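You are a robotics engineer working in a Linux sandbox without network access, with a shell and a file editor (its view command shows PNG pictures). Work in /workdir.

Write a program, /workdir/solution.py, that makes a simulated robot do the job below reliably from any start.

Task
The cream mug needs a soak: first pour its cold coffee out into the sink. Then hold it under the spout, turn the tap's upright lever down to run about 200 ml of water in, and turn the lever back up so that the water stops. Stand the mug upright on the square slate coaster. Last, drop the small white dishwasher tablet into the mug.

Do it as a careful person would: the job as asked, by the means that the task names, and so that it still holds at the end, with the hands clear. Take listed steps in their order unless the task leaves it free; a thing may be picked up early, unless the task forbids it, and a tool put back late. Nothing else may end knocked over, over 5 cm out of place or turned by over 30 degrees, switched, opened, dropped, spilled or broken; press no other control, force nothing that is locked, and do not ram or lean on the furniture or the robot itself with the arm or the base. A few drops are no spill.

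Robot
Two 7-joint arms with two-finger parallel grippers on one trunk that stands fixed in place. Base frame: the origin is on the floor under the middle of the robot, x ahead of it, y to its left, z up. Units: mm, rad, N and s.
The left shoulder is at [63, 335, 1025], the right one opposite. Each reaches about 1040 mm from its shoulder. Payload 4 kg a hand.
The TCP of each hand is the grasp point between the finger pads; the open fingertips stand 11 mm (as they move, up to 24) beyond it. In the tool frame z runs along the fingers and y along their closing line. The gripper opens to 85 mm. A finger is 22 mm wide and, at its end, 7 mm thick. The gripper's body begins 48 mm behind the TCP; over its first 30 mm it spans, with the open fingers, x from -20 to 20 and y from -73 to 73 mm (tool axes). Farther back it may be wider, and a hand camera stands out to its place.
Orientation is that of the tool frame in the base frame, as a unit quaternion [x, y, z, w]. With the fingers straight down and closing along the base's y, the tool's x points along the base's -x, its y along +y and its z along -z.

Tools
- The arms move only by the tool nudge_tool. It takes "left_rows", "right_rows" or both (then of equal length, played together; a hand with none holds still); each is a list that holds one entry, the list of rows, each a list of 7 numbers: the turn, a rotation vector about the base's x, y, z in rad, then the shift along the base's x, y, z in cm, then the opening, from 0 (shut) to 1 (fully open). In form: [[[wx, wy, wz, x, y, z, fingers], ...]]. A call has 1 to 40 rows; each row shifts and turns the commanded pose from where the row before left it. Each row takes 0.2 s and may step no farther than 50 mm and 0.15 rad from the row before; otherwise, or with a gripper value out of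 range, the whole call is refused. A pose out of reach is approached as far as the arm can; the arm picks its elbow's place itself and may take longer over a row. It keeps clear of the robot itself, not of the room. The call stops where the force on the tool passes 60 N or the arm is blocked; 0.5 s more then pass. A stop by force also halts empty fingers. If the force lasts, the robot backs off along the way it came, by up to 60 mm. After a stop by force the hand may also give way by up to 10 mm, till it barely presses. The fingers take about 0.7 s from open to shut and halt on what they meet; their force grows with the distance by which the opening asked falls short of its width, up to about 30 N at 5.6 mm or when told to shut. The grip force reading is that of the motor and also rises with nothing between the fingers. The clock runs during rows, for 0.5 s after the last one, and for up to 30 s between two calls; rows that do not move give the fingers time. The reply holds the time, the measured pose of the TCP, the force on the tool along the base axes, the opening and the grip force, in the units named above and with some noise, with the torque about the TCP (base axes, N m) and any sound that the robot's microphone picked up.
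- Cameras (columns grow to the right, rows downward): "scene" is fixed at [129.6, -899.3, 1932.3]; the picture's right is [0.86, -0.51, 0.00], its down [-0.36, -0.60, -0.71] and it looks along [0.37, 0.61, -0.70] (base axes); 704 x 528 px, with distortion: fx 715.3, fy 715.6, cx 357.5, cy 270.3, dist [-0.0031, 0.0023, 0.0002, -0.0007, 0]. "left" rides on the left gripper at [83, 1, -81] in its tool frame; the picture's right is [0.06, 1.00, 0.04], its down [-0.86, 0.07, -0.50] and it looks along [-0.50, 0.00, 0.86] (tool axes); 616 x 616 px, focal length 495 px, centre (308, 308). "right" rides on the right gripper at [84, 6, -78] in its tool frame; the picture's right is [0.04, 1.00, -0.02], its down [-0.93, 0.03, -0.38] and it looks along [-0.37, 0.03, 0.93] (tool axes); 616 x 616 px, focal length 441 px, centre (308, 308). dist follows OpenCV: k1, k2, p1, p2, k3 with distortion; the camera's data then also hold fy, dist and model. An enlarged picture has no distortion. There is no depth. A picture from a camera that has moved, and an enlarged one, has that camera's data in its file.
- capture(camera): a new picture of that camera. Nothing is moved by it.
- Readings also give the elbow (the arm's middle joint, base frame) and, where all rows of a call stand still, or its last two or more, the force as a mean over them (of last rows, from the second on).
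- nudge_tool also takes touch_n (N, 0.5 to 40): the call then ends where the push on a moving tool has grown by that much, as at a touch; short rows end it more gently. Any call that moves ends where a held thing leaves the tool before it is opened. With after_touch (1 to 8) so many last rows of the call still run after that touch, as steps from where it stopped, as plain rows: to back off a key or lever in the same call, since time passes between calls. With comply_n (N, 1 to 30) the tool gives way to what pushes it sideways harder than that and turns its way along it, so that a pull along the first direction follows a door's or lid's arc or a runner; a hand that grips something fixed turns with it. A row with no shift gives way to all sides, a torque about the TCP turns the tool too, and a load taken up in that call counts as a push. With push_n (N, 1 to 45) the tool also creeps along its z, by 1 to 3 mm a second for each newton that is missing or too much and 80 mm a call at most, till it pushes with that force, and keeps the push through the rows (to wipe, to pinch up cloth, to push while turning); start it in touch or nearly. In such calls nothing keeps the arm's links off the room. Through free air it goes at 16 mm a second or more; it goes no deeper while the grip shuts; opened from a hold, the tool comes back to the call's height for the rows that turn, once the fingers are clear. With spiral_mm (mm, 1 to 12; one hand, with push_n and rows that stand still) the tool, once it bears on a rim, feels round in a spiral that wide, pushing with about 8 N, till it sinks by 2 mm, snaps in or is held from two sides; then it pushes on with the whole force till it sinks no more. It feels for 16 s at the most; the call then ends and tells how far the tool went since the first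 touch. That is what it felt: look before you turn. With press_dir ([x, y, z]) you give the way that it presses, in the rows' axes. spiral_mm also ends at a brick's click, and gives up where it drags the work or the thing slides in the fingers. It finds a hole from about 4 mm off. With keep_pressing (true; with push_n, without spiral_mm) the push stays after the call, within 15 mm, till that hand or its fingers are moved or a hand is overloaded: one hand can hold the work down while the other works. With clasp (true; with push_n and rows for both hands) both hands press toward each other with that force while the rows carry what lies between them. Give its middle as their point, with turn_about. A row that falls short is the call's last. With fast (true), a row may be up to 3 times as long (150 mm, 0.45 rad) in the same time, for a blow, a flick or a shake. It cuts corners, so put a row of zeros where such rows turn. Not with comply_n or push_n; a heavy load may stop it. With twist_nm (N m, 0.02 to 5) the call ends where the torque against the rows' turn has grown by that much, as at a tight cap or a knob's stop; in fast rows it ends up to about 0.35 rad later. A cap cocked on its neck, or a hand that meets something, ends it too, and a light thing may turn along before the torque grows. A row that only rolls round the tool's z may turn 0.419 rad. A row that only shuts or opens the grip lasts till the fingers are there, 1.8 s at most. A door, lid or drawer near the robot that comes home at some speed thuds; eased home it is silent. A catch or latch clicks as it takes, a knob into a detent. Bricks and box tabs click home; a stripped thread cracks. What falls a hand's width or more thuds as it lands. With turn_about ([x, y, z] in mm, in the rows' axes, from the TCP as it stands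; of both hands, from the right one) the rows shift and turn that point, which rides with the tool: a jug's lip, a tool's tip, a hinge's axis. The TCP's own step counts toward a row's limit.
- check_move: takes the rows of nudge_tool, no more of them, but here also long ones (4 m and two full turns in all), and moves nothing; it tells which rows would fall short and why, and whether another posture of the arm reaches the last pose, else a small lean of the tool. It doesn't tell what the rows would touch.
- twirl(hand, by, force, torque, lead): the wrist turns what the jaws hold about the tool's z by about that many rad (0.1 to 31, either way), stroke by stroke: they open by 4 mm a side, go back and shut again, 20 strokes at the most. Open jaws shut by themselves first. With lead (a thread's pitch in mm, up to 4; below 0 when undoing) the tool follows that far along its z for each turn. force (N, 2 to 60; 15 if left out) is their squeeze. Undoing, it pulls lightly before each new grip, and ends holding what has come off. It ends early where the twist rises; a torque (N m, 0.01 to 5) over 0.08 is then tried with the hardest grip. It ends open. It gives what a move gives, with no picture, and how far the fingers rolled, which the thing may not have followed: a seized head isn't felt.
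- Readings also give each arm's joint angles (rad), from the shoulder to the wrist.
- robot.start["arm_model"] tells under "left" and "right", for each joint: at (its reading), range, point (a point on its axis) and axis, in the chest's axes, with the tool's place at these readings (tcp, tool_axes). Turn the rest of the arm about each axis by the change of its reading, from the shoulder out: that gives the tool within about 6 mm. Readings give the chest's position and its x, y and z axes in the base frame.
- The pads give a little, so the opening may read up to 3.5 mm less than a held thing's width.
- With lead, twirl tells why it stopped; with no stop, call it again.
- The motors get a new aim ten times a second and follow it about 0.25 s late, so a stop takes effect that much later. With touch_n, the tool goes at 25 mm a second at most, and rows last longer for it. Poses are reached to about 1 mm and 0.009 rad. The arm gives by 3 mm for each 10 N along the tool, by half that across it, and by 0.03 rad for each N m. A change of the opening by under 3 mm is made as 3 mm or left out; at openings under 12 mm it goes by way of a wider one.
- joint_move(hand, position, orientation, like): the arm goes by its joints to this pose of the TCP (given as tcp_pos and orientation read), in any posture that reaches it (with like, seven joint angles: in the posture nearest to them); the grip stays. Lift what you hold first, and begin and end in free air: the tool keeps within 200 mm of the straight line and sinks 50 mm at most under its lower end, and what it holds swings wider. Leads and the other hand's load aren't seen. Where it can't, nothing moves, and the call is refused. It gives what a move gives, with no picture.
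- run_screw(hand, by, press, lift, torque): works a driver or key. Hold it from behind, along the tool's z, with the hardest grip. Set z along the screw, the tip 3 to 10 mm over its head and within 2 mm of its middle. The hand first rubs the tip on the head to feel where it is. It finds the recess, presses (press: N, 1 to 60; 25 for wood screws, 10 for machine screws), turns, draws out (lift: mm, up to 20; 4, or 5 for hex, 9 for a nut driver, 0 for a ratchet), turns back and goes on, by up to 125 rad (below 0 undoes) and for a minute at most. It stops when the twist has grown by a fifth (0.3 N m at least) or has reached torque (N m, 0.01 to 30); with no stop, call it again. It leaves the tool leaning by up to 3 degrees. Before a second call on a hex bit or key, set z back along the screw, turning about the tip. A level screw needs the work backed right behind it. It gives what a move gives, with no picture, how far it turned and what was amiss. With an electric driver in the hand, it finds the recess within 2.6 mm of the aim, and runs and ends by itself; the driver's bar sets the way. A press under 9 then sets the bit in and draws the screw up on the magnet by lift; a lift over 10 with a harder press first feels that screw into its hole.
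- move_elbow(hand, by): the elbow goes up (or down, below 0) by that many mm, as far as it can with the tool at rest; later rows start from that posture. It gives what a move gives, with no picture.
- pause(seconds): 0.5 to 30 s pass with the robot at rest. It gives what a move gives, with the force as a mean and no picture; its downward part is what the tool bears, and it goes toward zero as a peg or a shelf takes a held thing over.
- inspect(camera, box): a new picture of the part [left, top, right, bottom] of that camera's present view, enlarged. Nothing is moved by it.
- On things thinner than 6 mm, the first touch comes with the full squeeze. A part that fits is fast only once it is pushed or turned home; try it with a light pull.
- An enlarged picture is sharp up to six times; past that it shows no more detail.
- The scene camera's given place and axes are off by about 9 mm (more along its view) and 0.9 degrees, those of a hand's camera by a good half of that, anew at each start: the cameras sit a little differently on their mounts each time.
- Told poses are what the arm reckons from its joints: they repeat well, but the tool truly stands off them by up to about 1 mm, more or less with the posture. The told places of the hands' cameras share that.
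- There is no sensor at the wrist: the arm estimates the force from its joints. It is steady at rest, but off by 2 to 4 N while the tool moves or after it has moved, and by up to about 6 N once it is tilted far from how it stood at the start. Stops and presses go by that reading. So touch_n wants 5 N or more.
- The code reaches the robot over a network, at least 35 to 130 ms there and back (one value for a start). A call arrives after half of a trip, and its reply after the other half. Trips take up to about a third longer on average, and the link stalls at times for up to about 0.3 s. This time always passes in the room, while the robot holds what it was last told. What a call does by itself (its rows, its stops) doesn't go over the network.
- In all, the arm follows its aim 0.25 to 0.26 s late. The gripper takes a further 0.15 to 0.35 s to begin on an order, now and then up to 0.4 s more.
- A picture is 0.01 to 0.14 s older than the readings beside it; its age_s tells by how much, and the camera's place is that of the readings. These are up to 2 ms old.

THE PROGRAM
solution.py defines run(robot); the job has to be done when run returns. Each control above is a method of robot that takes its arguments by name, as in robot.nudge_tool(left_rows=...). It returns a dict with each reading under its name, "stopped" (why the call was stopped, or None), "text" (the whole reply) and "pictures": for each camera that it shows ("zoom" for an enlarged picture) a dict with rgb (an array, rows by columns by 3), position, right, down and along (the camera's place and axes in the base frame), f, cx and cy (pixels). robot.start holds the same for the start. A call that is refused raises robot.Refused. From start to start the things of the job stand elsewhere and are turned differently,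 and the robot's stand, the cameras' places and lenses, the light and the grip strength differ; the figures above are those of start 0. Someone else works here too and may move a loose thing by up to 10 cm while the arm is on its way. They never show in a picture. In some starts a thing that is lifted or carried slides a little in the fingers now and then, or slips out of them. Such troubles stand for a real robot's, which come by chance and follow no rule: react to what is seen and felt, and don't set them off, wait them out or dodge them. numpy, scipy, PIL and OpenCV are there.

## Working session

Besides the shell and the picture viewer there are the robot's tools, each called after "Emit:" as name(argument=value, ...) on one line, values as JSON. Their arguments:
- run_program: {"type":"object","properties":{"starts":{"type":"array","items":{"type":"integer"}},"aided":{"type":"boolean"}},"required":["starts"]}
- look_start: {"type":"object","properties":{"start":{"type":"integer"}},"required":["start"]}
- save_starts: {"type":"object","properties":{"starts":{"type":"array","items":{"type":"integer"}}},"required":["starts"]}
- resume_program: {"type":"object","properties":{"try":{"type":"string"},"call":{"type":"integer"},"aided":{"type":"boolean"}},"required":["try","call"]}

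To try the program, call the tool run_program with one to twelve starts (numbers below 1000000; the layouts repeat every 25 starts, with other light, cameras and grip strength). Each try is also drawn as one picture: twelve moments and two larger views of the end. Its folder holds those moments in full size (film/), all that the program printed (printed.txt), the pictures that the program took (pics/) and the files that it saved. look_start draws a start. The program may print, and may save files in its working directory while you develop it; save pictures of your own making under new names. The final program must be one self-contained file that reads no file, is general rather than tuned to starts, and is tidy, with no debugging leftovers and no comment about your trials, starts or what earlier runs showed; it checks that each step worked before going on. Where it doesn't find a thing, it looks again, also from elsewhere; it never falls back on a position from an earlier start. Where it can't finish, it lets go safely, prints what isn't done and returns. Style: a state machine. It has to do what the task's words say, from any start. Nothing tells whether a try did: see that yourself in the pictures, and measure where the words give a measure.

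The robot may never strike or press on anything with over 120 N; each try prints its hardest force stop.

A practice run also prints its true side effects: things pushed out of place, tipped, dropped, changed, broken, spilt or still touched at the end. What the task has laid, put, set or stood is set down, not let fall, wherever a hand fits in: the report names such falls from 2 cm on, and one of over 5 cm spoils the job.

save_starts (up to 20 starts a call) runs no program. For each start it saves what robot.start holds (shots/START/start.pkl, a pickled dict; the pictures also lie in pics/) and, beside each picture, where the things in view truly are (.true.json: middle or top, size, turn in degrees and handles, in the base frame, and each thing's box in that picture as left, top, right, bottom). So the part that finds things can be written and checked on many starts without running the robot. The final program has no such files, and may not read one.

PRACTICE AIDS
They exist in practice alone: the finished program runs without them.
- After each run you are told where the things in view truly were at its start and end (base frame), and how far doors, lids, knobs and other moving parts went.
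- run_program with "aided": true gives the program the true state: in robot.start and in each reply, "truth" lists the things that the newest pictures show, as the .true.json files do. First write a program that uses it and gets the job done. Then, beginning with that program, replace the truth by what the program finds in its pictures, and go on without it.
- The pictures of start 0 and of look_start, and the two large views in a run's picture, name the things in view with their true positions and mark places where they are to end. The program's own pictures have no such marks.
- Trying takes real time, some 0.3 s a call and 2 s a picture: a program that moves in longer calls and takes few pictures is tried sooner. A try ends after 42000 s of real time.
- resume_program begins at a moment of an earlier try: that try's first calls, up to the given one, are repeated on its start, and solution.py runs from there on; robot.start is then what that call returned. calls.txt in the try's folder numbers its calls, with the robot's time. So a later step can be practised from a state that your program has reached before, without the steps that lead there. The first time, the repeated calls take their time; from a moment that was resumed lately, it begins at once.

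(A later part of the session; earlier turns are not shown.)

```bash
cd /workdir; ls; ls dev runs; wc -l dev/*.py; cat dev/build.sh; cat dev/p1_base.py
```

```text
dev
pics
runs
shots
solution.py
start0
dev:
build.sh
e1.py
e2.py
e3.py
e4.py
e5.py
e6.py
ed.py
grid.py
kin0.py
m.png
mk2.sh
mock.py
mont.py
mv.sh
p1_base.py
p2_arm.py
p3_stub.py
p4_plan.py
p5_job.py
p6_stub.py
p7_debug.py
pk.py
tr.py
xlib.py

runs:
002_start1
004_start0
005_start0
006_start0
007_start0
008_start0
009_start0
010_start0
011_start0
011_start3
012_start14
012_start15
012_start17
012_start2
012_start25
012_start28
013_start1
013_start12
013_start13
013_start20
013_start3
013_start4
013_start5
013_start7
013_start8
013_start9
    25 dev/e1.py
    35 dev/e2.py
    18 dev/e3.py
    24 dev/e4.py
    20 dev/e5.py
    32 dev/e6.py
     9 dev/ed.py
    13 dev/grid.py
    29 dev/kin0.py
    92 dev/mock.py
    12 dev/mont.py
   216 dev/p1_base.py
   366 dev/p2_arm.py
    50 dev/p3_stub.py
   234 dev/p4_plan.py
   735 dev/p5_job.py
     3 dev/p6_stub.py
    25 dev/p7_debug.py
    11 dev/pk.py
     7 dev/tr.py
    98 dev/xlib.py
  2054 total
#!/bin/bash
cd /workdir/dev
case $1 in
 aided) cat p1_base.py p2_arm.py p3_stub.py p4_plan.py p5_job.py p6_stub.py p7_debug.py > ../solution.py;;
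 debug) cat p1_base.py p2_arm.py p3_vision.py p4_plan.py p5_job.py p7_debug.py p8_vdebug.py > ../solution.py;;
 final) cat p1_base.py p2_arm.py p3_vision.py p4_plan.py p5_job.py > ../solution.py;;
esac
wc -l ../solution.py
"""Soak the mug: pour its coffee out, run in 200 ml of water, stand it on the coaster, add the tablet.

Units are mm, rad, N and s. A pose is the array (x, y, z, azimuth, pitch, roll) of a TCP in the
base frame: the fingers point along the azimuth and dip by the pitch, and with no roll the hand
camera is on top. The job itself is the state machine in class Job, at the end of the file.
"""
import itertools
import time
from dataclasses import dataclass, replace
from enum import Enum, auto

import cv2
import numpy as np
from scipy import ndimage
from scipy.spatial.transform import Rotation

DEG = np.pi / 180
UP = np.array([0.0, 0.0, 1.0])
HANDS = ("left", "right")
FULL_OPENING = 85.0


class Setback(Exception):
    """A step did not work as planned."""


# ---------------------------------------------------------------------------------- geometry

def norm(v):
    return np.linalg.norm(v, axis=-1)


def unit(v):
    return v / np.maximum(norm(v), 1e-9)[..., None]


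def wrap(angle):
    return (angle + np.pi) % (2 * np.pi) - np.pi


def rotation(vector):
    return cv2.Rodrigues(np.asarray(vector, float))[0]


def turn_between(axes_from, axes_to):
    return Rotation.from_matrix(axes_to @ np.swapaxes(axes_from, -1, -2)).as_rotvec()


def heading(azimuth):
    return np.stack([np.cos(azimuth), np.sin(azimuth), np.zeros_like(azimuth)], -1)


def azimuth_of(v):
    return np.arctan2(v[..., 1], v[..., 0])


def combinations(*values):
    """Every combination of the given values, as one array for each argument."""
    return np.array(list(itertools.product(*values)), float).T


def make_pose(position, azimuth, pitch, roll=0.0):
    position = np.asarray(position, float)
    return np.stack(np.broadcast_arrays(*np.moveaxis(position, -1, 0), azimuth, pitch, roll), -1)


def tool_axes(pose):
    """The tool's x, y and z axes as the columns of a matrix."""
    ahead, pitch, roll = heading(pose[..., 3]), pose[..., 4:5], pose[..., 5:6]
    z = ahead * np.cos(pitch) - UP * np.sin(pitch)
    x = ahead * np.sin(pitch) + UP * np.cos(pitch)
    y = np.cross(z, x)
    return np.stack([x * np.cos(roll) + y * np.sin(roll), y * np.cos(roll) - x * np.sin(roll), z], -1)


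def moved(pose, shift=0.0, back=0.0, roll=0.0):
    """The pose shifted in the base frame, drawn back along the fingers and rolled about them."""
    pose = np.array(pose, float)
    pose[..., :3] += shift - back * tool_axes(pose)[..., 2]
    pose[..., 5] += roll
    return pose


def from_tool(pose, points):
    return pose[..., None, :3] + points @ np.swapaxes(tool_axes(pose), -1, -2)


def box_distance(points, low, high):
    outside = np.maximum(np.asarray(low) - points, points - np.asarray(high))
    return norm(np.maximum(outside, 0)) + np.minimum(outside.max(-1), 0)


def post_distance(points, top, radius):
    """Distance to an upright cylinder, given by the middle of its top."""
    side, above = norm(points[..., :2] - top[:2]) - radius, points[..., 2] - top[2]
    return np.hypot(np.maximum(side, 0), np.maximum(above, 0)) + np.minimum(np.maximum(side, above), 0)


def ball_gap(balls, others):
    """The least gap between two sets of balls (x, y, z, radius)."""
    a, b = balls[..., :, None, :], others[..., None, :, :]
    return (norm(a[..., :3] - b[..., :3]) - a[..., 3] - b[..., 3]).min((-1, -2))


# ------------------------------------------------------------------------------ the workplace

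@dataclass
class Kitchen:
    """The sink's frame: from the bowl's middle at worktop height, u to the wall, v to the left.

    The constants are the proportions of the fittings at scale 1; place, turn and scale are measured.
    """
    origin: np.ndarray
    yaw: float
    scale: float

    FRONT, WALL = -318.0, 310.0
    BOWL_HALF, BOWL_CORNER, BOWL_DEPTH = (185.0, 168.0), 45.0, 170.0
    OUTLET = (43.0, 0.0, 235.0)
    COLUMN_U, ARCH_Z, TUBE = 233.0, 270.0, 12.0
    LEVER_PIVOT, LEVER_GRIP = (233.0, -64.5, 53.0), (233.0, -64.5, 138.0)
    FIXED_BOXES = (
        ((-60, -3000, 520), (400, 3000, 2000)),     # wall cupboards
        ((-365, -3000, -2000), (400, 3000, -260)),  # fronts
        ((-365, -3000, -260), (-300, 3000, -50)),   # their handles
        ((100, 290, 0), (400, 3000, 420)),          # soap and board
        ((-230, 620, 0), (400, 3000, 200)),         # pot
        ((-170, -3000, 0), (400, -900, 240)),       # toaster
        ((210, -80, 0), (256, 160, 75)),            # tap body and plug
    )

    @property
    def top(self):
        return self.origin[2]

    @property
    def axes(self):
        return rotation(UP * self.yaw)

    def point(self, uvz):
        return self.origin + self.scale * np.asarray(uvz, float) @ self.axes.T

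    def local(self, points):
        return (points - self.origin) @ self.axes / self.scale

    def clearance(self, points):
        """Distance from the points to the furniture and the tap (without its lever)."""
        p = self.local(points)
        u, v, z = np.moveaxis(p, -1, 0)
        core = np.array(self.BOWL_HALF) - self.BOWL_CORNER
        in_bowl = self.BOWL_CORNER - box_distance(p[..., :2], -core, core)
        aside = np.maximum(np.maximum(in_bowl + 0.08 * np.minimum(z, 0), self.FRONT - u), 0)
        worktop = np.where(aside > 0, np.hypot(aside, np.maximum(z, 0)), z)
        bend = (self.COLUMN_U - self.OUTLET[0]) / 2
        across = u - self.OUTLET[0] - bend
        ring = np.hypot(across, np.maximum(z - self.ARCH_Z, 0)) - bend
        under = np.where(across < 0, np.maximum(self.OUTLET[2] - z, 0), 0)
        gaps = [worktop, z + self.BOWL_DEPTH, self.WALL - u, np.sqrt(ring ** 2 + v ** 2 + under ** 2) - self.TUBE]
        gaps += [box_distance(p, low, high) for low, high in self.FIXED_BOXES]
        return self.scale * np.min(gaps, 0)


@dataclass
class Mug:
    foot: np.ndarray    # middle of its underside
    handle: float       # azimuth
    scale: float

    RADIUS, BORE, HEIGHT, FLOOR = 39.0, 35.0, 95.0, 6.0
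    HANDLE = ((46, 78), (60, 78), (71, 66), (72, 50), (64, 33), (48, 24))   # out from the axis, up

    @property
    def rim(self):
        return self.foot + UP * self.HEIGHT * self.scale

    @property
    def radius(self):
        return self.RADIUS * self.scale

    def handle_points(self, azimuth):
        """The handle's middle line, from the foot, for any array of azimuths."""
        out, up = self.scale * np.array(self.HANDLE, float).T
        return heading(np.asarray(azimuth))[..., None, :] * out[:, None] + UP * up[:, None]

    def posts(self):
        return [(self.rim, self.radius), (self.rim + self.scale * (60 * heading(self.handle) - 10 * UP), 18.0)]


@dataclass
class Block:
    """A box that lies flat on the worktop."""
    top: np.ndarray     # middle of its upper face
    yaw: float          # azimuth of its first side
    size: np.ndarray

    def posts(self):
        return [(self.top, norm(self.size[:2]) / 2)]


COASTER_SIZE = np.array([98.0, 98.0, 6.0])
TABLET_SIZE = np.array([26.0, 36.0, 16.0])


@dataclass
class Obstacles:
    kitchen: Kitchen
    posts: list                 # loose things, as upright cylinders (top, radius)
    balls: np.ndarray = None    # the other arm

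    def gap(self, balls):
        points = balls[..., :3]
        gaps = [self.kitchen.clearance(points)] + [post_distance(points, *post) for post in self.posts]
        gap = (np.min(gaps, 0) - balls[..., 3]).min(-1)
        return gap if self.balls is None else np.minimum(gap, ball_gap(balls, self.balls))
```

```bash
cd /workdir; cat dev/p2_arm.py
```

```text
# ------------------------------------------------------------------------------------ the arms

def hand_balls(opening):
    """Balls (x, y, z, radius) in the tool frame that cover the hand, but for its fingertips."""
    half = opening / 2
    paired = [(0, half + 7, -12, 12), (0, half + 20, -36, 15), (0, 57, -66, 16), (0, 50, -86, 16),
              (0, 26, -78, 23), (62, 32, -150, 22)]
    single = [(0, 0, -70, 24), (0, 0, -120, 39), (0, 0, -155, 40), (0, 0, -190, 40), (0, 0, -228, 40),
              (0, 0, -266, 46), (-39, 0, -97, 18), (-39, 0, -111, 18), (83, 0, -97, 23), (55, 0, -112, 13),
              (62, 0, -150, 22)]
    return np.array(paired + [(x, -y, z, r) for x, y, z, r in paired] + single, float)


def placed(pose, balls):
    """Balls of the tool frame, taken to the base frame for any array of poses."""
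    centres = from_tool(pose, balls[:, :3])
    return np.concatenate([centres, np.broadcast_to(balls[:, 3:], centres.shape[:-1] + (1,))], -1)


@dataclass
class Load:
    balls: np.ndarray   # in the tool frame
    mass: float         # kg, at the most


NO_LOAD = Load(np.zeros((0, 4)), 0.0)


class Link:
    """The connection to the robot; keeps the newest readings."""

    def __init__(self, robot):
        self.robot = robot
        self.readings = dict(robot.start)

    def call(self, control, **arguments):
        try:
            reply = getattr(self.robot, control)(**arguments)
        except self.robot.Refused as refusal:
            raise Setback(f"{control} was refused: {refusal}") from refusal
        self.readings.update(reply)
        return reply

    @property
    def clock(self):
        return self.readings["time_s"]


class Arm:
    """One arm: its kinematics, the planning of its paths, and their execution."""
    UPPER, FORE, HAND = 420.8, 314.4, 309.5
    BORNE = (4.97, 2.99, 1.03)      # kg that weigh on the end of each of these links
    STRENGTH = 3340.0               # kg mm that the shoulder holds up without sagging
    BRISK, SMOOTH, SLOW = (42.0, 0.13), (24.0, 0.08), (10.0, 0.05)      # most shift and turn in a row

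    def __init__(self, link, name):
        self.link, self.name = link, name
        self.side = 1 if name == "left" else -1
        model = link.readings["arm_model"][name]
        chest, axes = np.array(link.readings["chest position"]), np.array(link.readings["chest axes"])
        self.model_angles = np.array(model["at"])
        self.low, self.high = np.array(model["range"]).T
        self.joint_points = chest + np.array(model["point"]) @ axes
        self.joint_axes = unit(np.array(model["axis"]) @ axes)
        self.model_tcp = chest + np.array(model["tcp"]) @ axes
        self.model_tool = (np.array(model["tool_axes"]) @ axes).T
        self.shoulder = np.append(self.joint_points[0, :2], self.joint_points[1, 2])
        self.attitude = np.array([azimuth_of(self.axes[:, 0] + self.axes[:, 2]), np.arcsin(-self.axes[2, 2]), 0.0])
        self.grip = 1.0
        self.load = NO_LOAD

    def reading(self, what):
        return np.array(self.link.readings[f"{self.name}_{what}"], float)

    @property
    def tcp(self):
        return self.reading("tcp_pos")

    @property
    def axes(self):
        return np.clip(Rotation.from_quat(self.reading("orientation")).as_matrix(), -1, 1)

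    @property
    def pose(self):
        return np.append(self.tcp, self.attitude)

    @property
    def opening(self):
        return float(self.reading("opening"))

    def bearing(self, position):
        return azimuth_of(position[..., :3] - self.shoulder)

    # Kinematics

    def forward(self, angles):
        """TCP, tool axes, and each joint's point and axis."""
        turn, shift, points, axes = np.eye(3), np.zeros(3), [], []
        for point, axis, change in zip(self.joint_points, self.joint_axes, angles - self.model_angles):
            points.append(turn @ point + shift)
            axes.append(turn @ axis)
            turn = turn @ rotation(axis * change)
            shift = points[-1] - turn @ point
        return turn @ self.model_tcp + shift, turn @ self.model_tool, np.array(points), np.array(axes)

    def inverse(self, angles, pose, rounds=12):
        """The least change of the joints that gives the pose, as the arm's controller makes it.

        Returns the angles, the elbow's place and the remaining error.
        """
        wanted = tool_axes(pose)
        for _ in range(rounds):
            tcp, tool, points, axes = self.forward(angles)
            error = np.append(pose[:3] - tcp, 300 * turn_between(tool, wanted))
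            if norm(error) < 0.3:
                break
            jacobian = np.vstack([np.cross(axes, tcp - points).T, 300 * axes.T])
            step = jacobian.T @ np.linalg.solve(jacobian @ jacobian.T + 40 * np.eye(6), error)
            angles = np.clip(angles + step * min(1, 0.3 / np.abs(step).max()), self.low + 0.03, self.high - 0.03)
        return angles, points[3], norm(error)

    def high_elbow(self, poses):
        """The highest place of the elbow, and the wrist's place, for any array of poses."""
        wrist = poses[..., :3] - self.HAND * tool_axes(poses)[..., 2]
        span = norm(wrist - self.shoulder)[..., None]
        along = (wrist - self.shoulder) / span
        out = np.clip((self.UPPER ** 2 - self.FORE ** 2 + span ** 2) / (2 * span), -self.UPPER, self.UPPER)
        rise = np.sqrt(self.UPPER ** 2 - out ** 2) * unit(UP - along * along[..., 2:])
        return self.shoulder + out * along + rise, wrist

    def moment(self, poses, elbows, mass):
        """What the shoulder joint has to hold up, in kg mm."""
        wrist = poses[..., :3] - self.HAND * tool_axes(poses)[..., 2]
        links = (elbows - self.shoulder, wrist - elbows, poses[..., :3] - wrist)
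        arms = sum((borne + mass) * link[..., :2] for borne, link in zip(self.BORNE, links))
        return (arms * unit(links[0][..., :2])).sum(-1)

    def overload(self, poses, mass):
        return self.moment(poses, self.high_elbow(poses)[0], mass) - self.STRENGTH

    def drawn_in(self, pose, mass):
        """The pose, brought as far toward the shoulder as that needs to hold the mass with the elbow high."""
        poses = moved(np.tile(pose, (16, 1)), -8 * np.arange(16)[:, None] * heading(self.bearing(pose)))
        return poses[np.argmin(np.maximum(self.overload(poses, mass), 0))]

    def easy_posture(self, pose):
        """Joint angles for the pose with the elbow high and the wrist unwound."""
        elbow, wrist = self.high_elbow(pose)
        bearing = self.bearing(wrist)
        leans = [np.arctan2(v @ heading(bearing), v[2])
                 for v in (elbow - self.shoulder, wrist - elbow, pose[:3] - wrist)]
        swing = bearing * np.sign(self.joint_axes[0, 2])
        seed = np.array([swing, leans[0], 0, leans[1] - leans[0], 0, wrap(leans[2] - leans[1]), 0])
        return self.inverse(seed, pose, 40)[0]

    def straight_wrist_pose(self, bearing, pitch, lean):
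        """A pose with the hand in line with the forearm: there the wrist unwinds without tilting the hand."""
        pose = make_pose(self.shoulder + self.UPPER * (np.sin(lean) * heading(bearing) + np.cos(lean) * UP), bearing, pitch)
        return moved(pose, back=-self.FORE - self.HAND)

    def balls(self, poses, elbows, opening, load):
        """Balls that cover the arm, its hand and its load."""
        wrist = poses[..., :3] - self.HAND * tool_axes(poses)[..., 2]
        limbs = [(wrist + share * (elbows - wrist), radius)
                 for share, radius in ((0, 58), (0.2, 48), (0.4, 44), (0.6, 46), (0.8, 52), (1, 66))]
        limbs += [(elbows + share * (self.shoulder - elbows), 56) for share in (0.2, 0.4, 0.6, 0.8)]
        limbs = np.stack([np.concatenate([c, np.full(c.shape[:-1] + (1,), r)], -1) for c, r in limbs], -2)
        return np.concatenate([placed(poses, np.vstack([hand_balls(opening), load.balls])), limbs], -2)

    def present_balls(self):
        return self.balls(self.pose, self.reading("elbow"), self.opening, self.load)

    def planned_balls(self, poses, opening=FULL_OPENING, load=NO_LOAD):
        return self.balls(poses, self.high_elbow(poses)[0], opening, load)

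    def strain(self, poses, obstacles, opening=FULL_OPENING, load=NO_LOAD, braced=False):
        """A cost for each pose: 0 if easy, more near the arm's limits or obstacles, inf beyond them."""
        elbow, wrist = self.high_elbow(poses)
        offset = wrist - self.shoulder
        slack = self.UPPER + self.FORE - norm(offset)
        near = np.minimum(norm(offset) - 270, norm(offset[..., :2]) - 130)
        bend = np.arccos(np.clip((unit(wrist - elbow) * unit(poses[..., :3] - wrist)).sum(-1), -1, 1))
        twist = np.abs(wrap(poses[..., 3] - self.bearing(wrist)))
        able = ((slack > 1.5) & (near > 0) & (bend < 110 * DEG) & (twist < 150 * DEG)
                & (np.abs(self.bearing(wrist)) < 125 * DEG) & (norm(wrist[..., :2]) > 220))
        overload = self.moment(poses, elbow, load.mass) - self.STRENGTH
        able &= overload < (260 if braced else 10)
        gap = np.full(slack.shape, -1.0)
        gap[able] = obstacles.gap(self.balls(poses[able], elbow[able], opening, load))
        cost = (0.5 * np.exp(-np.maximum(slack, 0) / 15) + 0.4 * np.exp(-np.maximum(near, 0) / 50)
                + np.exp(-np.maximum(gap, 0) / 12) + 0.4 * (bend / (110 * DEG)) ** 4 + 0.06 * twist ** 2
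                + np.maximum(overload, 0) / 40)
        return np.where(gap > 3, cost, np.inf)

    # Paths: a path is a list of legs, a leg an array with the pose after each row

    def between(self, start, end, swing, shares):
        """Poses part way along the straight line, or with swing along a curve that circles the shoulder."""
        ends = np.array([start, end])
        ends[:, 3] = self.bearing(ends) + wrap(ends[:, 3] - self.bearing(ends))
        poses = ends[0] + shares[:, None] * (ends[1] - ends[0])
        if swing:
            radius = np.interp(shares, (0, 1), norm(ends[:, :2] - self.shoulder[:2]))
            bearing = np.interp(shares, (0, 1), self.bearing(ends))
            poses[:, :2] = (self.shoulder + radius[:, None] * heading(bearing))[:, :2]
        return poses

    def leg(self, start, end, pace, swing=False):
        """The rows of one move, eased in and out."""
        probe = self.between(start, end, swing, np.linspace(0, 1, 11))
        axes = tool_axes(probe)
        rows = 10 * max(norm(np.diff(probe[:, :3], axis=0)).max() / pace[0],
                        norm(turn_between(axes[:-1], axes[1:])).max() / pace[1])
        count = int(np.ceil(rows)) + (2 if rows > 0.7 else 1)
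        speed = np.minimum(np.minimum(np.arange(1, count + 1), np.arange(count, 0, -1)), 3)
        return self.between(start, end, swing, np.cumsum(speed) / speed.sum())

    def straight(self, poses, pace, start=None):
        poses = [self.pose if start is None else start, *poses]
        return [self.leg(a, b, pace) for a, b in zip(poses, poses[1:])]

    def rehearse(self, poses, reserve=0.0):
        """The elbow's places along the poses from the present posture, or None if the arm can't follow.

        The reserve is the angle that the rolling joints are to keep from their stops.
        """
        angles, elbows = self.reading("joint angles"), []
        most = np.maximum(np.abs(angles) + 0.08, self.high[0] - reserve)
        for pose in poses:
            after, elbow, error = self.inverse(angles, pose)
            if error > 2.5 or np.abs(after - angles).max() > 0.7 or np.any(np.abs(after) > most):
                return None
            angles = after
            elbows.append(elbow)
        return np.array(elbows)

    def is_clear(self, poses, obstacles, elbows=None, open_end=False):
        """For any array of paths: whether they keep off all things, as far as their ends allow."""
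        opening = max(self.opening, self.grip * FULL_OPENING)
        high, wrist = self.high_elbow(poses)
        gap = obstacles.gap(self.balls(poses, high if elbows is None else elbows, opening, self.load))
        way = np.cumsum(norm(np.diff(poses[..., :3], axis=-2, prepend=poses[..., :1, :3])), -1)
        wanted = np.minimum(22, gap[..., :1] + way / 10)
        if not open_end:
            wanted = np.minimum(wanted, gap[..., -1:] + (way[..., -1:] - way) / 10)
        overload = self.overload(poses, self.load.mass)
        return np.all((gap + 3 > wanted) & (norm(wrist - self.shoulder) < self.UPPER + self.FORE + 2)
                      & (overload < 25 + np.maximum(overload[..., :1] - way, 0)), -1)

    def exits(self, pose, obstacles):
        """A spread of places in free air from which a straight line leads to the pose."""
        turn, rise, length = combinations(np.arange(0, 360, 40) * DEG, np.arange(5, 86, 20) * DEG, (70, 150, 250, 360))
        shifts = length[:, None] * (heading(pose[3] + np.pi + turn) * np.cos(rise)[:, None] + UP * np.sin(rise)[:, None])
        lines = pose + np.linspace(0, 1, 8)[:, None] ** 1.5 * np.pad(shifts, ((0, 0), (0, 3)))[:, None]
        ends = lines[self.is_clear(lines, obstacles, open_end=True), -1]
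        ends = ends[np.isfinite(self.strain(ends, obstacles, load=self.load))]
        return np.vstack([pose, np.random.default_rng(0).permutation(ends)[:18]])

    def detours(self, goal, obstacles, pace, thorough):
        """Paths to try: straight, then up and over, or if thorough by way of any exits from both ends."""
        start = self.pose
        vias = []
        if thorough:
            pairs = sorted(itertools.product(self.exits(start, obstacles), self.exits(goal, obstacles)),
                           key=lambda pair: norm(np.diff([start, *pair, goal], axis=0)[:, :3]).sum())
            vias = [(*pair, swing) for pair in pairs for swing in (False, True)]
            middles = np.array([self.between(*via, np.linspace(0, 1, 9)) for via in vias])
            vias = [via for via, clear in zip(vias, self.is_clear(middles, obstacles)) if clear]
            vias = vias[:10] + vias[10::len(vias) // 30 + 1]
        else:
            yield self.straight([goal], pace)
            for lift, tuck in ((0, 0), (0, 50), (50, 30), (0, 130), (110, 80), (60, 220), (190, 150), (190, 320)):
                height = max(start[2], goal[2]) + lift
                ends = [moved(p, UP * (height - p[2]) - tuck * heading(self.bearing(p))
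                              * np.clip(norm(p[:2] - self.shoulder[:2]) / 400 - 1.1, 0, 1)) for p in (start, goal)]
                vias += [(*ends, False), (*ends, True)]
        for out, back, swing in vias:
            yield [self.leg(a, b, pace, round_about)
                   for a, b, round_about in ((start, out, False), (out, back, swing), (back, goal, False))
                   if norm(a - b) > 1e-3]

    def route(self, goal, obstacles, then=(), pace=BRISK, thorough=False, reserve=0.05):
        """A clear path to the goal, from which the arm can go straight on through `then`; or None."""
        for path in self.detours(goal, obstacles, pace, thorough):
            poses = np.vstack([self.pose, *path])
            if not self.is_clear(poses, obstacles):
                continue
            onward = np.vstack([goal, *self.straight(then, self.BRISK, goal)])
            elbows = self.rehearse(np.vstack([poses, onward]), reserve)
            if elbows is None or not self.is_clear(poses, obstacles, elbows[:len(poses)]):
                continue
            limbs = self.balls(onward, elbows[len(poses):], FULL_OPENING, self.load)[:, -10:]
            if obstacles.gap(limbs).min() > 3:
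                return path
        return None

    # Execution

    def send(self, rows, **options):
        rows = [[*map(float, row), float(self.grip)] for row in rows]
        return self.link.call("nudge_tool", **{f"{self.name}_rows": [rows]}, **options)

    def follow(self, path, aim=None, **options):
        """Runs a path, from the measured pose or else from the given last aim. Returns why it stopped early."""
        calls = []
        for leg in path:
            for part in np.array_split(leg, -(-len(leg) // 38)):
                if calls and len(calls[-1]) + len(part) <= 38:
                    calls[-1] = np.vstack([calls[-1], part])
                else:
                    calls.append(part)
        for poses in calls:
            position, axes = (self.tcp, self.axes) if aim is None else (aim[:3], tool_axes(aim))
            axes = np.concatenate([axes[None], tool_axes(poses)])
            shifts = np.diff(np.vstack([position, poses[:, :3]]), axis=0)
            stopped = self.send(np.hstack([turn_between(axes[:-1], axes[1:]), shifts / 10]), **options)["stopped"]
            off = norm(poses[:, :3] - self.tcp) + 200 * norm(turn_between(axes[1:], self.axes))
            self.attitude = poses[np.argmin(off) if stopped else -1, 3:].copy()
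            if stopped:
                return stopped
            if aim is None and off[-1] > 20:
                return "the hand fell short of its aim"
            aim = None if aim is None else poses[-1]
        return None

    def run(self, path):
        stopped = self.follow(path)
        if stopped:
            raise Setback(f"the {self.name} arm stopped: {stopped}")

    def go(self, *poses, pace=SMOOTH):
        self.run(self.straight(poses, pace))

    def feel(self, pose, force):
        """Moves slowly toward the pose; returns why it ended early, as at a touch."""
        return self.follow(self.straight([pose], (4.0, 0.03)), touch_n=force)

    def set_opening(self, width):
        self.grip = float(np.clip(width / FULL_OPENING, 0, 1))
        self.send(np.zeros((1, 6)))
        return self.opening

    def raise_elbow(self, tolerance=50):
        sag = self.high_elbow(self.pose)[0][2] - self.reading("elbow")[2]
        if sag > tolerance:
            self.link.call("move_elbow", hand=self.name, by=float(sag))
        return sag > tolerance

    def brace(self, lowest):
        """Swings the elbow out sideways, which takes load off the shoulder at a long reach."""
        by = max(self.shoulder[2] + 10, lowest) - self.reading("elbow")[2]
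        self.link.call("move_elbow", hand=self.name, by=float(by))

    def unwind(self, pose, most_tilt=np.pi):
        """Goes by the joints to a pose in free air, in its easy posture, unless that would tilt the hand too far."""
        angles, posture = self.reading("joint angles"), self.easy_posture(pose)
        level = min(self.forward(between)[1][2] @ self.axes[2] for between in np.linspace(angles, posture, 12))
        if level < np.cos(most_tilt) or (np.abs(posture - angles).max() < 0.6 and norm(pose[:3] - self.tcp) < 10):
            return
        reply = self.link.call("joint_move", hand=self.name, position=pose[:3].tolist(), like=posture.tolist(),
                               orientation=Rotation.from_matrix(tool_axes(pose)).as_quat().tolist())
        if reply["stopped"]:
            raise Setback(f"the {self.name} arm stopped: {reply['stopped']}")
        self.attitude = pose[3:].copy()
```

```bash
cd /workdir; cat dev/p4_plan.py; cat dev/p3_stub.py dev/p6_stub.py dev/p7_debug.py
```

```text
# ------------------------------------------------------------------------------------ planning

STAND_OFF = 70.0        # from a grip back to the pose of the last look
LIFT = 38.0
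LEVER_OPENING = 32.0
LEVER_ANGLE = 22 * DEG
LEVER_PUSH = -9 * DEG   # the aim that presses the lever home, since the arm gives


class Contents(Enum):
    """What is in the mug; the value is the most that the mug then weighs, in kg."""
    COFFEE = 0.63
    NOTHING = 0.53
    WATER = 0.73


def rim_offset(azimuth, pitch):
    """From the TCP to the middle of the held mug's rim. Flat grips go deeper; steep ones would meet the rim."""
    depth = np.interp(pitch / DEG, (10, 20, 30), (42, 37, 28))
    return 3 * heading(azimuth) + np.multiply.outer(depth, UP)


def mug_grip(mug, foot, azimuth, pitch):
    """The pose that holds the mug by its body when its foot is at the given place."""
    return make_pose(foot + mug.rim - mug.foot - rim_offset(azimuth, pitch), azimuth, pitch)


def mug_load(mug, contents, pitch, handle):
    """The held mug; handle is its azimuth from the hand's."""
    grip = mug_grip(mug, np.zeros(3), 0.0, pitch)
    ring = (mug.radius - 8) * heading(np.arange(8) * np.pi / 4)
    centres = np.vstack([ring + 8 * UP, ring + mug.rim - mug.foot - 8 * UP, mug.handle_points(handle)])
    return Load(np.column_stack([(centres - grip[:3]) @ tool_axes(grip), np.full(len(centres), 9.0)]), contents.value)


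def lever_pose(kitchen, grip, aim, angle):
    """The grip on the lever carried round its pivot by `aim`, with the pads flat on a rod that leans by `angle`."""
    axis = -kitchen.axes[:, 1]
    spoke = kitchen.point(Kitchen.LEVER_GRIP) - kitchen.point(Kitchen.LEVER_PIVOT)
    rod = rotation(axis * angle)[:, 2] @ tool_axes(grip)
    return moved(grip, rotation(axis * aim) @ spoke - spoke, roll=np.arctan2(rod[..., 1], rod[..., 0]))


def best(costs, count):
    """The indices of the lowest finite costs, in order."""
    order = np.argsort(costs, axis=None, kind="stable")[:count]
    return [np.unravel_index(i, costs.shape) for i in order if np.isfinite(costs.flat[i])]


def lever_grips(arm, obstacles):
    """Poses that hold the lever, with their costs.

    The lever can be stiffer than the pads' friction, so the hand comes in from the side
    as far as it can: then the pads' faces pull and push.
    """
    kitchen = obstacles.kitchen
    slant, pitch, lead = combinations(np.arange(22, 57, 3) * DEG, np.arange(0, 46, 5) * DEG, (6, 11))
    grips = make_pose(kitchen.point(Kitchen.LEVER_GRIP), kitchen.yaw + slant, pitch)
    grips = moved(grips, back=lead[:, None])
    with_stream = replace(obstacles, posts=obstacles.posts + [(kitchen.point(Kitchen.OUTLET), 12.0)])
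    costs = (arm.strain(lever_pose(kitchen, grips, LEVER_PUSH, 0.0), obstacles, LEVER_OPENING)
             + arm.strain(lever_pose(kitchen, grips, LEVER_ANGLE, LEVER_ANGLE), with_stream, 12.0) / 2
             + arm.strain(moved(grips, back=STAND_OFF), obstacles, LEVER_OPENING) / 4
             + (np.maximum(45 * DEG - slant, 0) / (18 * DEG)) ** 2 + 0.4 * pitch + 0.03 * (lead - 6))
    keep = [i for i, in best(costs, 60)]
    return grips[keep], costs[keep]


def tap_setups(holder, turner, mug, pitch, obstacles, grips, grip_costs):
    """(cost, pose that holds the mug under the spout, the other hand's grip on the lever), best first."""
    kitchen = obstacles.kitchen
    outlet = kitchen.point(Kitchen.OUTLET)
    turn, height, short = combinations(np.arange(-60, 61, 10) * DEG, (0, -25, -45), (0, 8, 15, 21))
    azimuth = holder.bearing(outlet) + turn
    feet = outlet + UP * (kitchen.top + height - outlet[2])[:, None] - short[:, None] * heading(azimuth)
    holds = mug_grip(mug, feet, azimuth, pitch)
    load = mug_load(mug, Contents.WATER, pitch, 0.0)
    hold_costs = holder.strain(holds, obstacles, load=load) + ((short - 4) / 18) ** 2 - height / 400
    keep = [i for i, in best(hold_costs, 40)]
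    if not keep or not len(grips):
        return []
    holding = holder.planned_balls(holds[keep], load=load)[:, None]
    gap = np.min([ball_gap(holding, turner.planned_balls(poses, LEVER_OPENING)[None]) for poses in (
        grips, lever_pose(kitchen, grips, LEVER_ANGLE, LEVER_ANGLE), moved(grips, back=STAND_OFF))], 0)
    costs = np.where(gap > 15, hold_costs[keep, None] + grip_costs + 3 * np.exp(-np.maximum(gap, 0) / 20), np.inf)
    return [(costs[i, j], holds[keep[i]], grips[j]) for i, j in best(costs, 200)]


def pours(arm, mug, pitch, handle, obstacles):
    """(cost, pose with the mug upright over the bowl, pose with it tipped out), best first."""
    kitchen = obstacles.kitchen
    u, v, z, turn = combinations((-90, -50, -10), (-40, 10), (65, 85, 110), np.arange(-45, 46, 15) * DEG)
    places = kitchen.point(np.column_stack([u, v, z]))
    upright = make_pose(places, arm.bearing(places) + turn, pitch)
    load = mug_load(mug, Contents.COFFEE, pitch, handle)
    # Rolling alone can't tip a mug that is held steeply, so the hand flattens as it rolls.
    flat = np.interp(pitch / DEG, (0, 15, 30, 45, 60, 75), (0, 15, 15, 8, -3, -16)) * DEG
    full = np.arccos(max((np.cos(114 * DEG) - np.sin(pitch) * np.sin(flat)) / (np.cos(pitch) * np.cos(flat)), -0.9))
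    tipped = [make_pose(places, upright[:, 3], flat, roll) for roll in (full, -full)]
    costs = np.array([np.max([arm.strain(upright + share * (end - upright), obstacles, load=load)
                              for share in (0, 0.35, 0.7, 1)], 0) + z / 200 + np.abs(u + 40) / 400
                      + 0.2 * (end[:, 5] * np.sin(handle) < 0) for end in tipped])
    return [(costs[i, j], upright[j], tipped[i][j]) for i, j in best(costs, 40)]


class MugPlan:
    """The cheapest chain of grips that takes the mug over the bowl, under the spout and to the coaster.

    A grip is a hand, a pitch and the handle's direction in the hand. Where no one grip serves,
    the mug is stood on a free spot and taken anew. Only where the two hands can't reach spout
    and lever at once does it stand in the bowl to be filled.
    """
    PITCHES = {10 * DEG: 0.25, 20 * DEG: 0.0, 30 * DEG: 0.05, 45 * DEG: 0.15, 60 * DEG: 0.15, 75 * DEG: 0.15,
               90 * DEG: 0.15}
    TURNS = np.arange(36) * 10 * DEG
    HERE, COASTER, BOWL, FIRST_FREE = range(4)
    PICK_COST, BOWL_COST = 1.5, 20.0

    def __init__(self, arms, mug, coaster, obstacles):
        self.arms, self.mug = arms, mug
        self.grips = list(itertools.product(HANDS, self.PITCHES))
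        kitchen = obstacles.kitchen
        bowl = kitchen.point((Kitchen.OUTLET[0] + 5, 0, -Kitchen.BOWL_DEPTH))
        self.spots = np.array([mug.foot, coaster.top, bowl, *self.free_spots(mug, coaster, obstacles)])
        handles = self.spots[:, None, None] + mug.handle_points(self.TURNS)
        room = obstacles.gap(np.concatenate([handles, np.full(handles.shape[:-1] + (1,), 7.0)], -1))
        room = np.minimum(room, np.minimum(np.roll(room, 1, 1), np.roll(room, -1, 1)))
        # Tables run over grip, spot, the handle's azimuth there, and its direction in the hand.
        self.take = {contents: self.grip_costs(obstacles, contents) for contents in (Contents.COFFEE, Contents.WATER)}
        self.take[Contents.NOTHING] = self.take[Contents.COFFEE]
        self.put = {contents: take + np.where(room > 6, 0, np.inf)[None, :, :, None]
                    for contents, take in self.take.items()}

        levers = {hand: lever_grips(arms[hand], obstacles) for hand in HANDS}
        self.levers, self.setups = levers, {}
        pour, fill = np.full((2, len(self.grips), 1), np.inf)
        for g, (hand, pitch) in enumerate(self.grips):
            if pitch < 35 * DEG:
                other = HANDS[1 - HANDS.index(hand)]
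                self.setups[g] = tap_setups(arms[hand], arms[other], mug, pitch, obstacles, *levers[other])
                fill[g] = min((way[0] for way in self.setups[g]), default=np.inf)
            if pitch < 65 * DEG:
                pour[g] = min((way[0] for way in pours(arms[hand], mug, pitch, 0.0, obstacles)), default=np.inf)

        self.direct, self.held, self.standing = {}, {}, {}
        self.solve(Contents.WATER, np.full((len(self.grips), len(self.TURNS)), np.inf), {self.COASTER: 0.0})
        from_bowl = self.standing_costs(Contents.WATER, self.held[Contents.WATER])[self.BOWL]
        self.solve(Contents.NOTHING, fill + self.held[Contents.WATER], {self.BOWL: self.BOWL_COST + from_bowl})
        self.solve(Contents.COFFEE, pour + self.held[Contents.NOTHING], {})

    @staticmethod
    def free_spots(mug, coaster, obstacles):
        u, v = combinations((-245, -185, -125, -65, -5), (-470, -400, -330, -270, 270, 340))
        spots = obstacles.kitchen.point(np.column_stack([u, v, 0 * u]))
        gaps = [norm(spots[:, :2] - top[:2]) - radius for top, radius in obstacles.posts + coaster.posts()]
        return spots[np.min(gaps, 0) > mug.radius + 30]

    def grip_costs(self, obstacles, contents):
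        count = len(self.TURNS)
        hand_turn = (np.arange(count)[:, None] - np.arange(count)) % count
        tips = [(0, y, z, 10) for y in (-47, 47) for z in (-8, 4)]
        table = []
        for hand, pitch in self.grips:
            arm = self.arms[hand]
            poses = mug_grip(self.mug, self.spots[:, None], self.TURNS, pitch)
            reach = np.maximum(arm.strain(poses, obstacles, load=replace(NO_LOAD, mass=contents.value), braced=True),
                               arm.strain(moved(poses, LIFT / 2 * UP, back=STAND_OFF), obstacles))
            grip = mug_grip(self.mug, np.zeros(3), 0.0, pitch)
            hand_way = np.vstack([placed(moved(grip, back=back), np.vstack([hand_balls(FULL_OPENING), tips]))
                                  for back in (0, 20, 40)])
            handles = self.mug.handle_points(self.TURNS)
            gap = ball_gap(np.concatenate([handles, np.full(handles.shape[:-1] + (1,), 7.0)], -1), hand_way)
            in_hand = np.where(gap > 5, 0.6 * np.exp(-np.maximum(gap, 0) / 8), np.inf)
            table.append(reach[:, hand_turn] + in_hand + self.PITCHES[pitch])
        return np.array(table) / 2

    def standing_costs(self, contents, held):
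        return (self.take[contents] + held[:, None, None, :]).min((0, 3)) + self.PICK_COST

    def solve(self, contents, direct, ends):
        """Costs to go with these contents, from those of acting at once and of the spots that end the stage."""
        standing = np.full((len(self.spots), len(self.TURNS)), np.inf)
        for spot, cost in ends.items():
            standing[spot] = cost
        for _ in range(4):
            held = np.minimum(direct, (self.put[contents] + standing[None, :, :, None]).min((1, 2)))
            standing[self.FIRST_FREE:] = self.standing_costs(contents, held)[self.FIRST_FREE:]
        self.direct[contents], self.held[contents], self.standing[contents] = direct, held, standing

    def picks(self, contents):
        """(grip, handle's direction in the hand, hand's azimuth) for taking the mug where it is, best first."""
        handle = int(np.argmin(np.abs(wrap(self.TURNS - self.mug.handle))))
        costs = self.take[contents][:, self.HERE, handle] + self.held[contents]
        return [(g, turn, self.TURNS[handle] - self.TURNS[turn]) for g, turn in best(costs, 12)]

    def can_act(self, contents, grip, turn):
        """Whether to pour or fill with this grip, rather than change it."""
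        direct = self.direct[contents][grip, turn]
        return np.isfinite(direct) and direct <= self.held[contents][grip, turn] + 0.5

    def puts(self, contents, grip, turn, leeway):
        """(spot, hand's azimuth) for standing the held mug down: the best way, and those that cost little more."""
        costs = self.put[contents][grip, :, :, turn] + self.standing[contents]
        costs[costs > costs.min() + leeway] = np.inf
        return [(spot, self.TURNS[handle] - self.TURNS[turn]) for spot, handle in best(costs, 25)]

    def refuges(self, grip, turn):
        """The same for any free spot, whatever is to follow."""
        costs = self.put[Contents.WATER][grip, self.FIRST_FREE:, :, turn]
        return [(spot + self.FIRST_FREE, self.TURNS[handle] - self.TURNS[turn]) for spot, handle in best(costs, 25)]


def tablet_grips(tablet):
    """Poses that pinch the tablet with the fingertips just off the worktop, and the widths that they meet."""
    quarter, pitch = combinations(range(4), np.array([90, 75, 60, 45, 32]) * DEG)
    azimuth = tablet.yaw + quarter * np.pi / 2
    lowest = 23.5 * np.sin(pitch) + 10 * np.cos(pitch)
    ahead = 13 * np.cos(pitch) - 4 * np.sin(2 * pitch)
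    places = tablet.top + UP * (lowest + 3.5 - tablet.size[2])[:, None] - ahead[:, None] * heading(azimuth)
    return make_pose(places, azimuth, pitch), np.where(quarter % 2, tablet.size[0], tablet.size[1])


def views(arm, camera, target, distance, pitch, obstacles, azimuth=None):
    """(cost, pose) from which the hand's camera looks at the target about as asked, best first."""
    turn, tilt, stretch = combinations(np.arange(-75, 76, 15) * DEG, np.arange(10, 71, 10) * DEG, (0.85, 1, 1.2, 1.5))
    poses = make_pose(np.zeros((len(turn), 3)), arm.bearing(target) + turn, tilt)
    sight = camera.position + (distance * stretch)[:, None] * camera.axes[:, 2]
    poses[:, :3] = target - (tool_axes(poses) @ sight[..., None])[..., 0]
    costs = arm.strain(poses, obstacles) + 2 * (tilt - pitch) ** 2 + 4 * np.log(stretch) ** 2
    costs += 0 if azimuth is None else 0.6 * wrap(poses[:, 3] - azimuth) ** 2
    roomy = (obstacles.gap(arm.planned_balls(poses)) > 45) & (poses[:, 2] > obstacles.kitchen.top + 150)
    return [(costs[i], poses[i]) for i, in best(np.where(roomy, costs, np.inf), 10)]


import pickle, inspect as _inspect
TRUE={}
@dataclass
class Mount:
    position: np.ndarray
    axes: np.ndarray
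class Eyes:
    def __init__(s,link,arms):
        s.link=link; s.arms=arms; s.mounts={}; s.n=0; TRUE.clear()
        for h,a in arms.items():
            c=link.readings['pictures'][h]
            s.mounts[h]=Mount((c['position']-a.tcp)@a.axes,a.axes.T@np.c_[c['right'],c['down'],c['along']])
        for t in link.readings['truth']: TRUE[t['name']]=t
        if not getattr(link.robot.__class__,'MOCK',0): pickle.dump(dict(link.readings),open('start.pkl','wb'))
    def snap(s,name):
        d=s.link.call('capture',camera=name)
        for t in d['truth']: TRUE[t['name']]=t
        if not getattr(s.link.robot.__class__,'MOCK',0):
            tag=[f.function for f in _inspect.stack()[1:6]]
            tag='-'.join(tag[:tag.index('run')][::-1]) if 'run' in tag else 'x'
            s.n+=1
            pickle.dump({'name':name,'pic':d['pictures'][name],'state':{k:v for k,v in s.link.readings.items() if k not in('pictures','arm_model','text')},'truth':dict(TRUE)},open(f's{s.n:02d}_{name}_{tag}.pkl','wb'))
        return name
    def calibrate(s,hand,picture):
        s.arms[hand].set_opening(25); s.snap(hand); s.arms[hand].set_opening(85)
    def measure_kitchen(s,pictures,k): return k
def true_kitchen():
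    k=TRUE['sink bowl']; return Kitchen(np.array([*k['centre'][:2],k['foot_top_z'][1]]),(k['yaw']+90)*DEG,(k['size'][0]+k['size'][1])/727)
def likely_clutter(k): return [(k.point((110,-680,260)),130.),(k.point((150,-520,33)),70.),(k.point((-240,-790,15)),80.)]
def find_clutter(p,k): return likely_clutter(k)
def find_mug(p,k,near=None,mug=None):
    m=TRUE['mug']; a=m['yaw']*DEG; c=np.array(m['centre'])-heading(a)*(m['size'][0]-m['size'][1])/2
    return Mug(np.array([c[0],c[1],m['foot_top_z'][0]]),a,k.scale)
def _block(n):
    m=TRUE.get(n); return m and Block(np.array([*m['centre'][:2],m['foot_top_z'][1]]),m['yaw']*DEG,np.array(m['size']))
def find_coaster(p,k,near=None,mug=None): return _block('slate coaster')
def find_tablet(p,k,near=None,mug=None): return _block('dishwasher tablet')
def find_held_rim(p,mug,rim,axis,y):
    print('            held: rim',rim.round(),'true',TRUE['mug']['foot_top_z'],TRUE['mug'].get('tilt')); return None
def holds_coffee(*a): return False
def holds_tablet(*a): return True
def water_volume(p,mug,rim,axis,guess):
    print(f'            guess {guess:.0f}'); return guess if 'run_water' not in [f.function for f in _inspect.stack()[1:4]] else None
def find_lever(p,k,known=False):
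    l=TRUE['tap lever']; print('            lever',l['now'],k.local(np.array(l['handles'][0])).round(1))
    a=l['now']*DEG if l['now']>1 else 0.
    sp=k.point(Kitchen.LEVER_GRIP)-k.point(Kitchen.LEVER_PIVOT)
    return np.array(l['handles'][0])-k.point(Kitchen.LEVER_PIVOT)-rotation(-k.axes[:,1]*a)@sp, a




Job.spot_sink=lambda s: true_kitchen()


np.set_printoptions(precision=1,suppress=True,linewidth=200)
_sw=Lever.swing
def _swing(s,aim):
    _sw(s,aim); print(f'            swing t {s.arm.link.clock} aim {aim/DEG:.1f} angle {s.angle/DEG:.1f} F {(s.arm.reading("wrist_force")-s.idle_force)@s.kitchen.axes} w {s.arm.opening}')
Lever.swing=_swing
_rw=Job.run_water
def _run(s,*a):
    r=_rw(s,*a); print(f'            flow {s.flow:.0f} swept {r:.3f}'); return r
Job.run_water=_run
_tr=Job.travel
def _travel(s,o,aim,alone=True):
    o=list(o); t=time.time(); tag=_tr(s,[(a,g,th,(i,tg)) for i,(a,g,th,tg) in enumerate(o)],aim,alone); a=o[tag[0]][0]
    print(f'            {aim}: {a.name} #{tag[0]}/{len(o)} at {s.kitchen.local(a.tcp).round()} az {wrap(a.pose[3]-s.kitchen.yaw)/DEG:.0f} pitch {a.pose[4]/DEG:.0f} err {norm(a.tcp-o[tag[0]][1][:3]):.1f} q {a.reading("joint angles")}')
    return tag[1]
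Job.travel=_travel
_call=Link.call
_seen=set()
def _c(s,control,**k):
    d=_call(s,control,**k)
    for l in d.get('text','').split('\n'):
        if not l.startswith(('left','right','chest','time','taken')) and l and (l not in _seen or 'so far' not in l): _seen.add(l); print('            !!',s.clock,control,l[:200])
    return d
Link.call=_c
```

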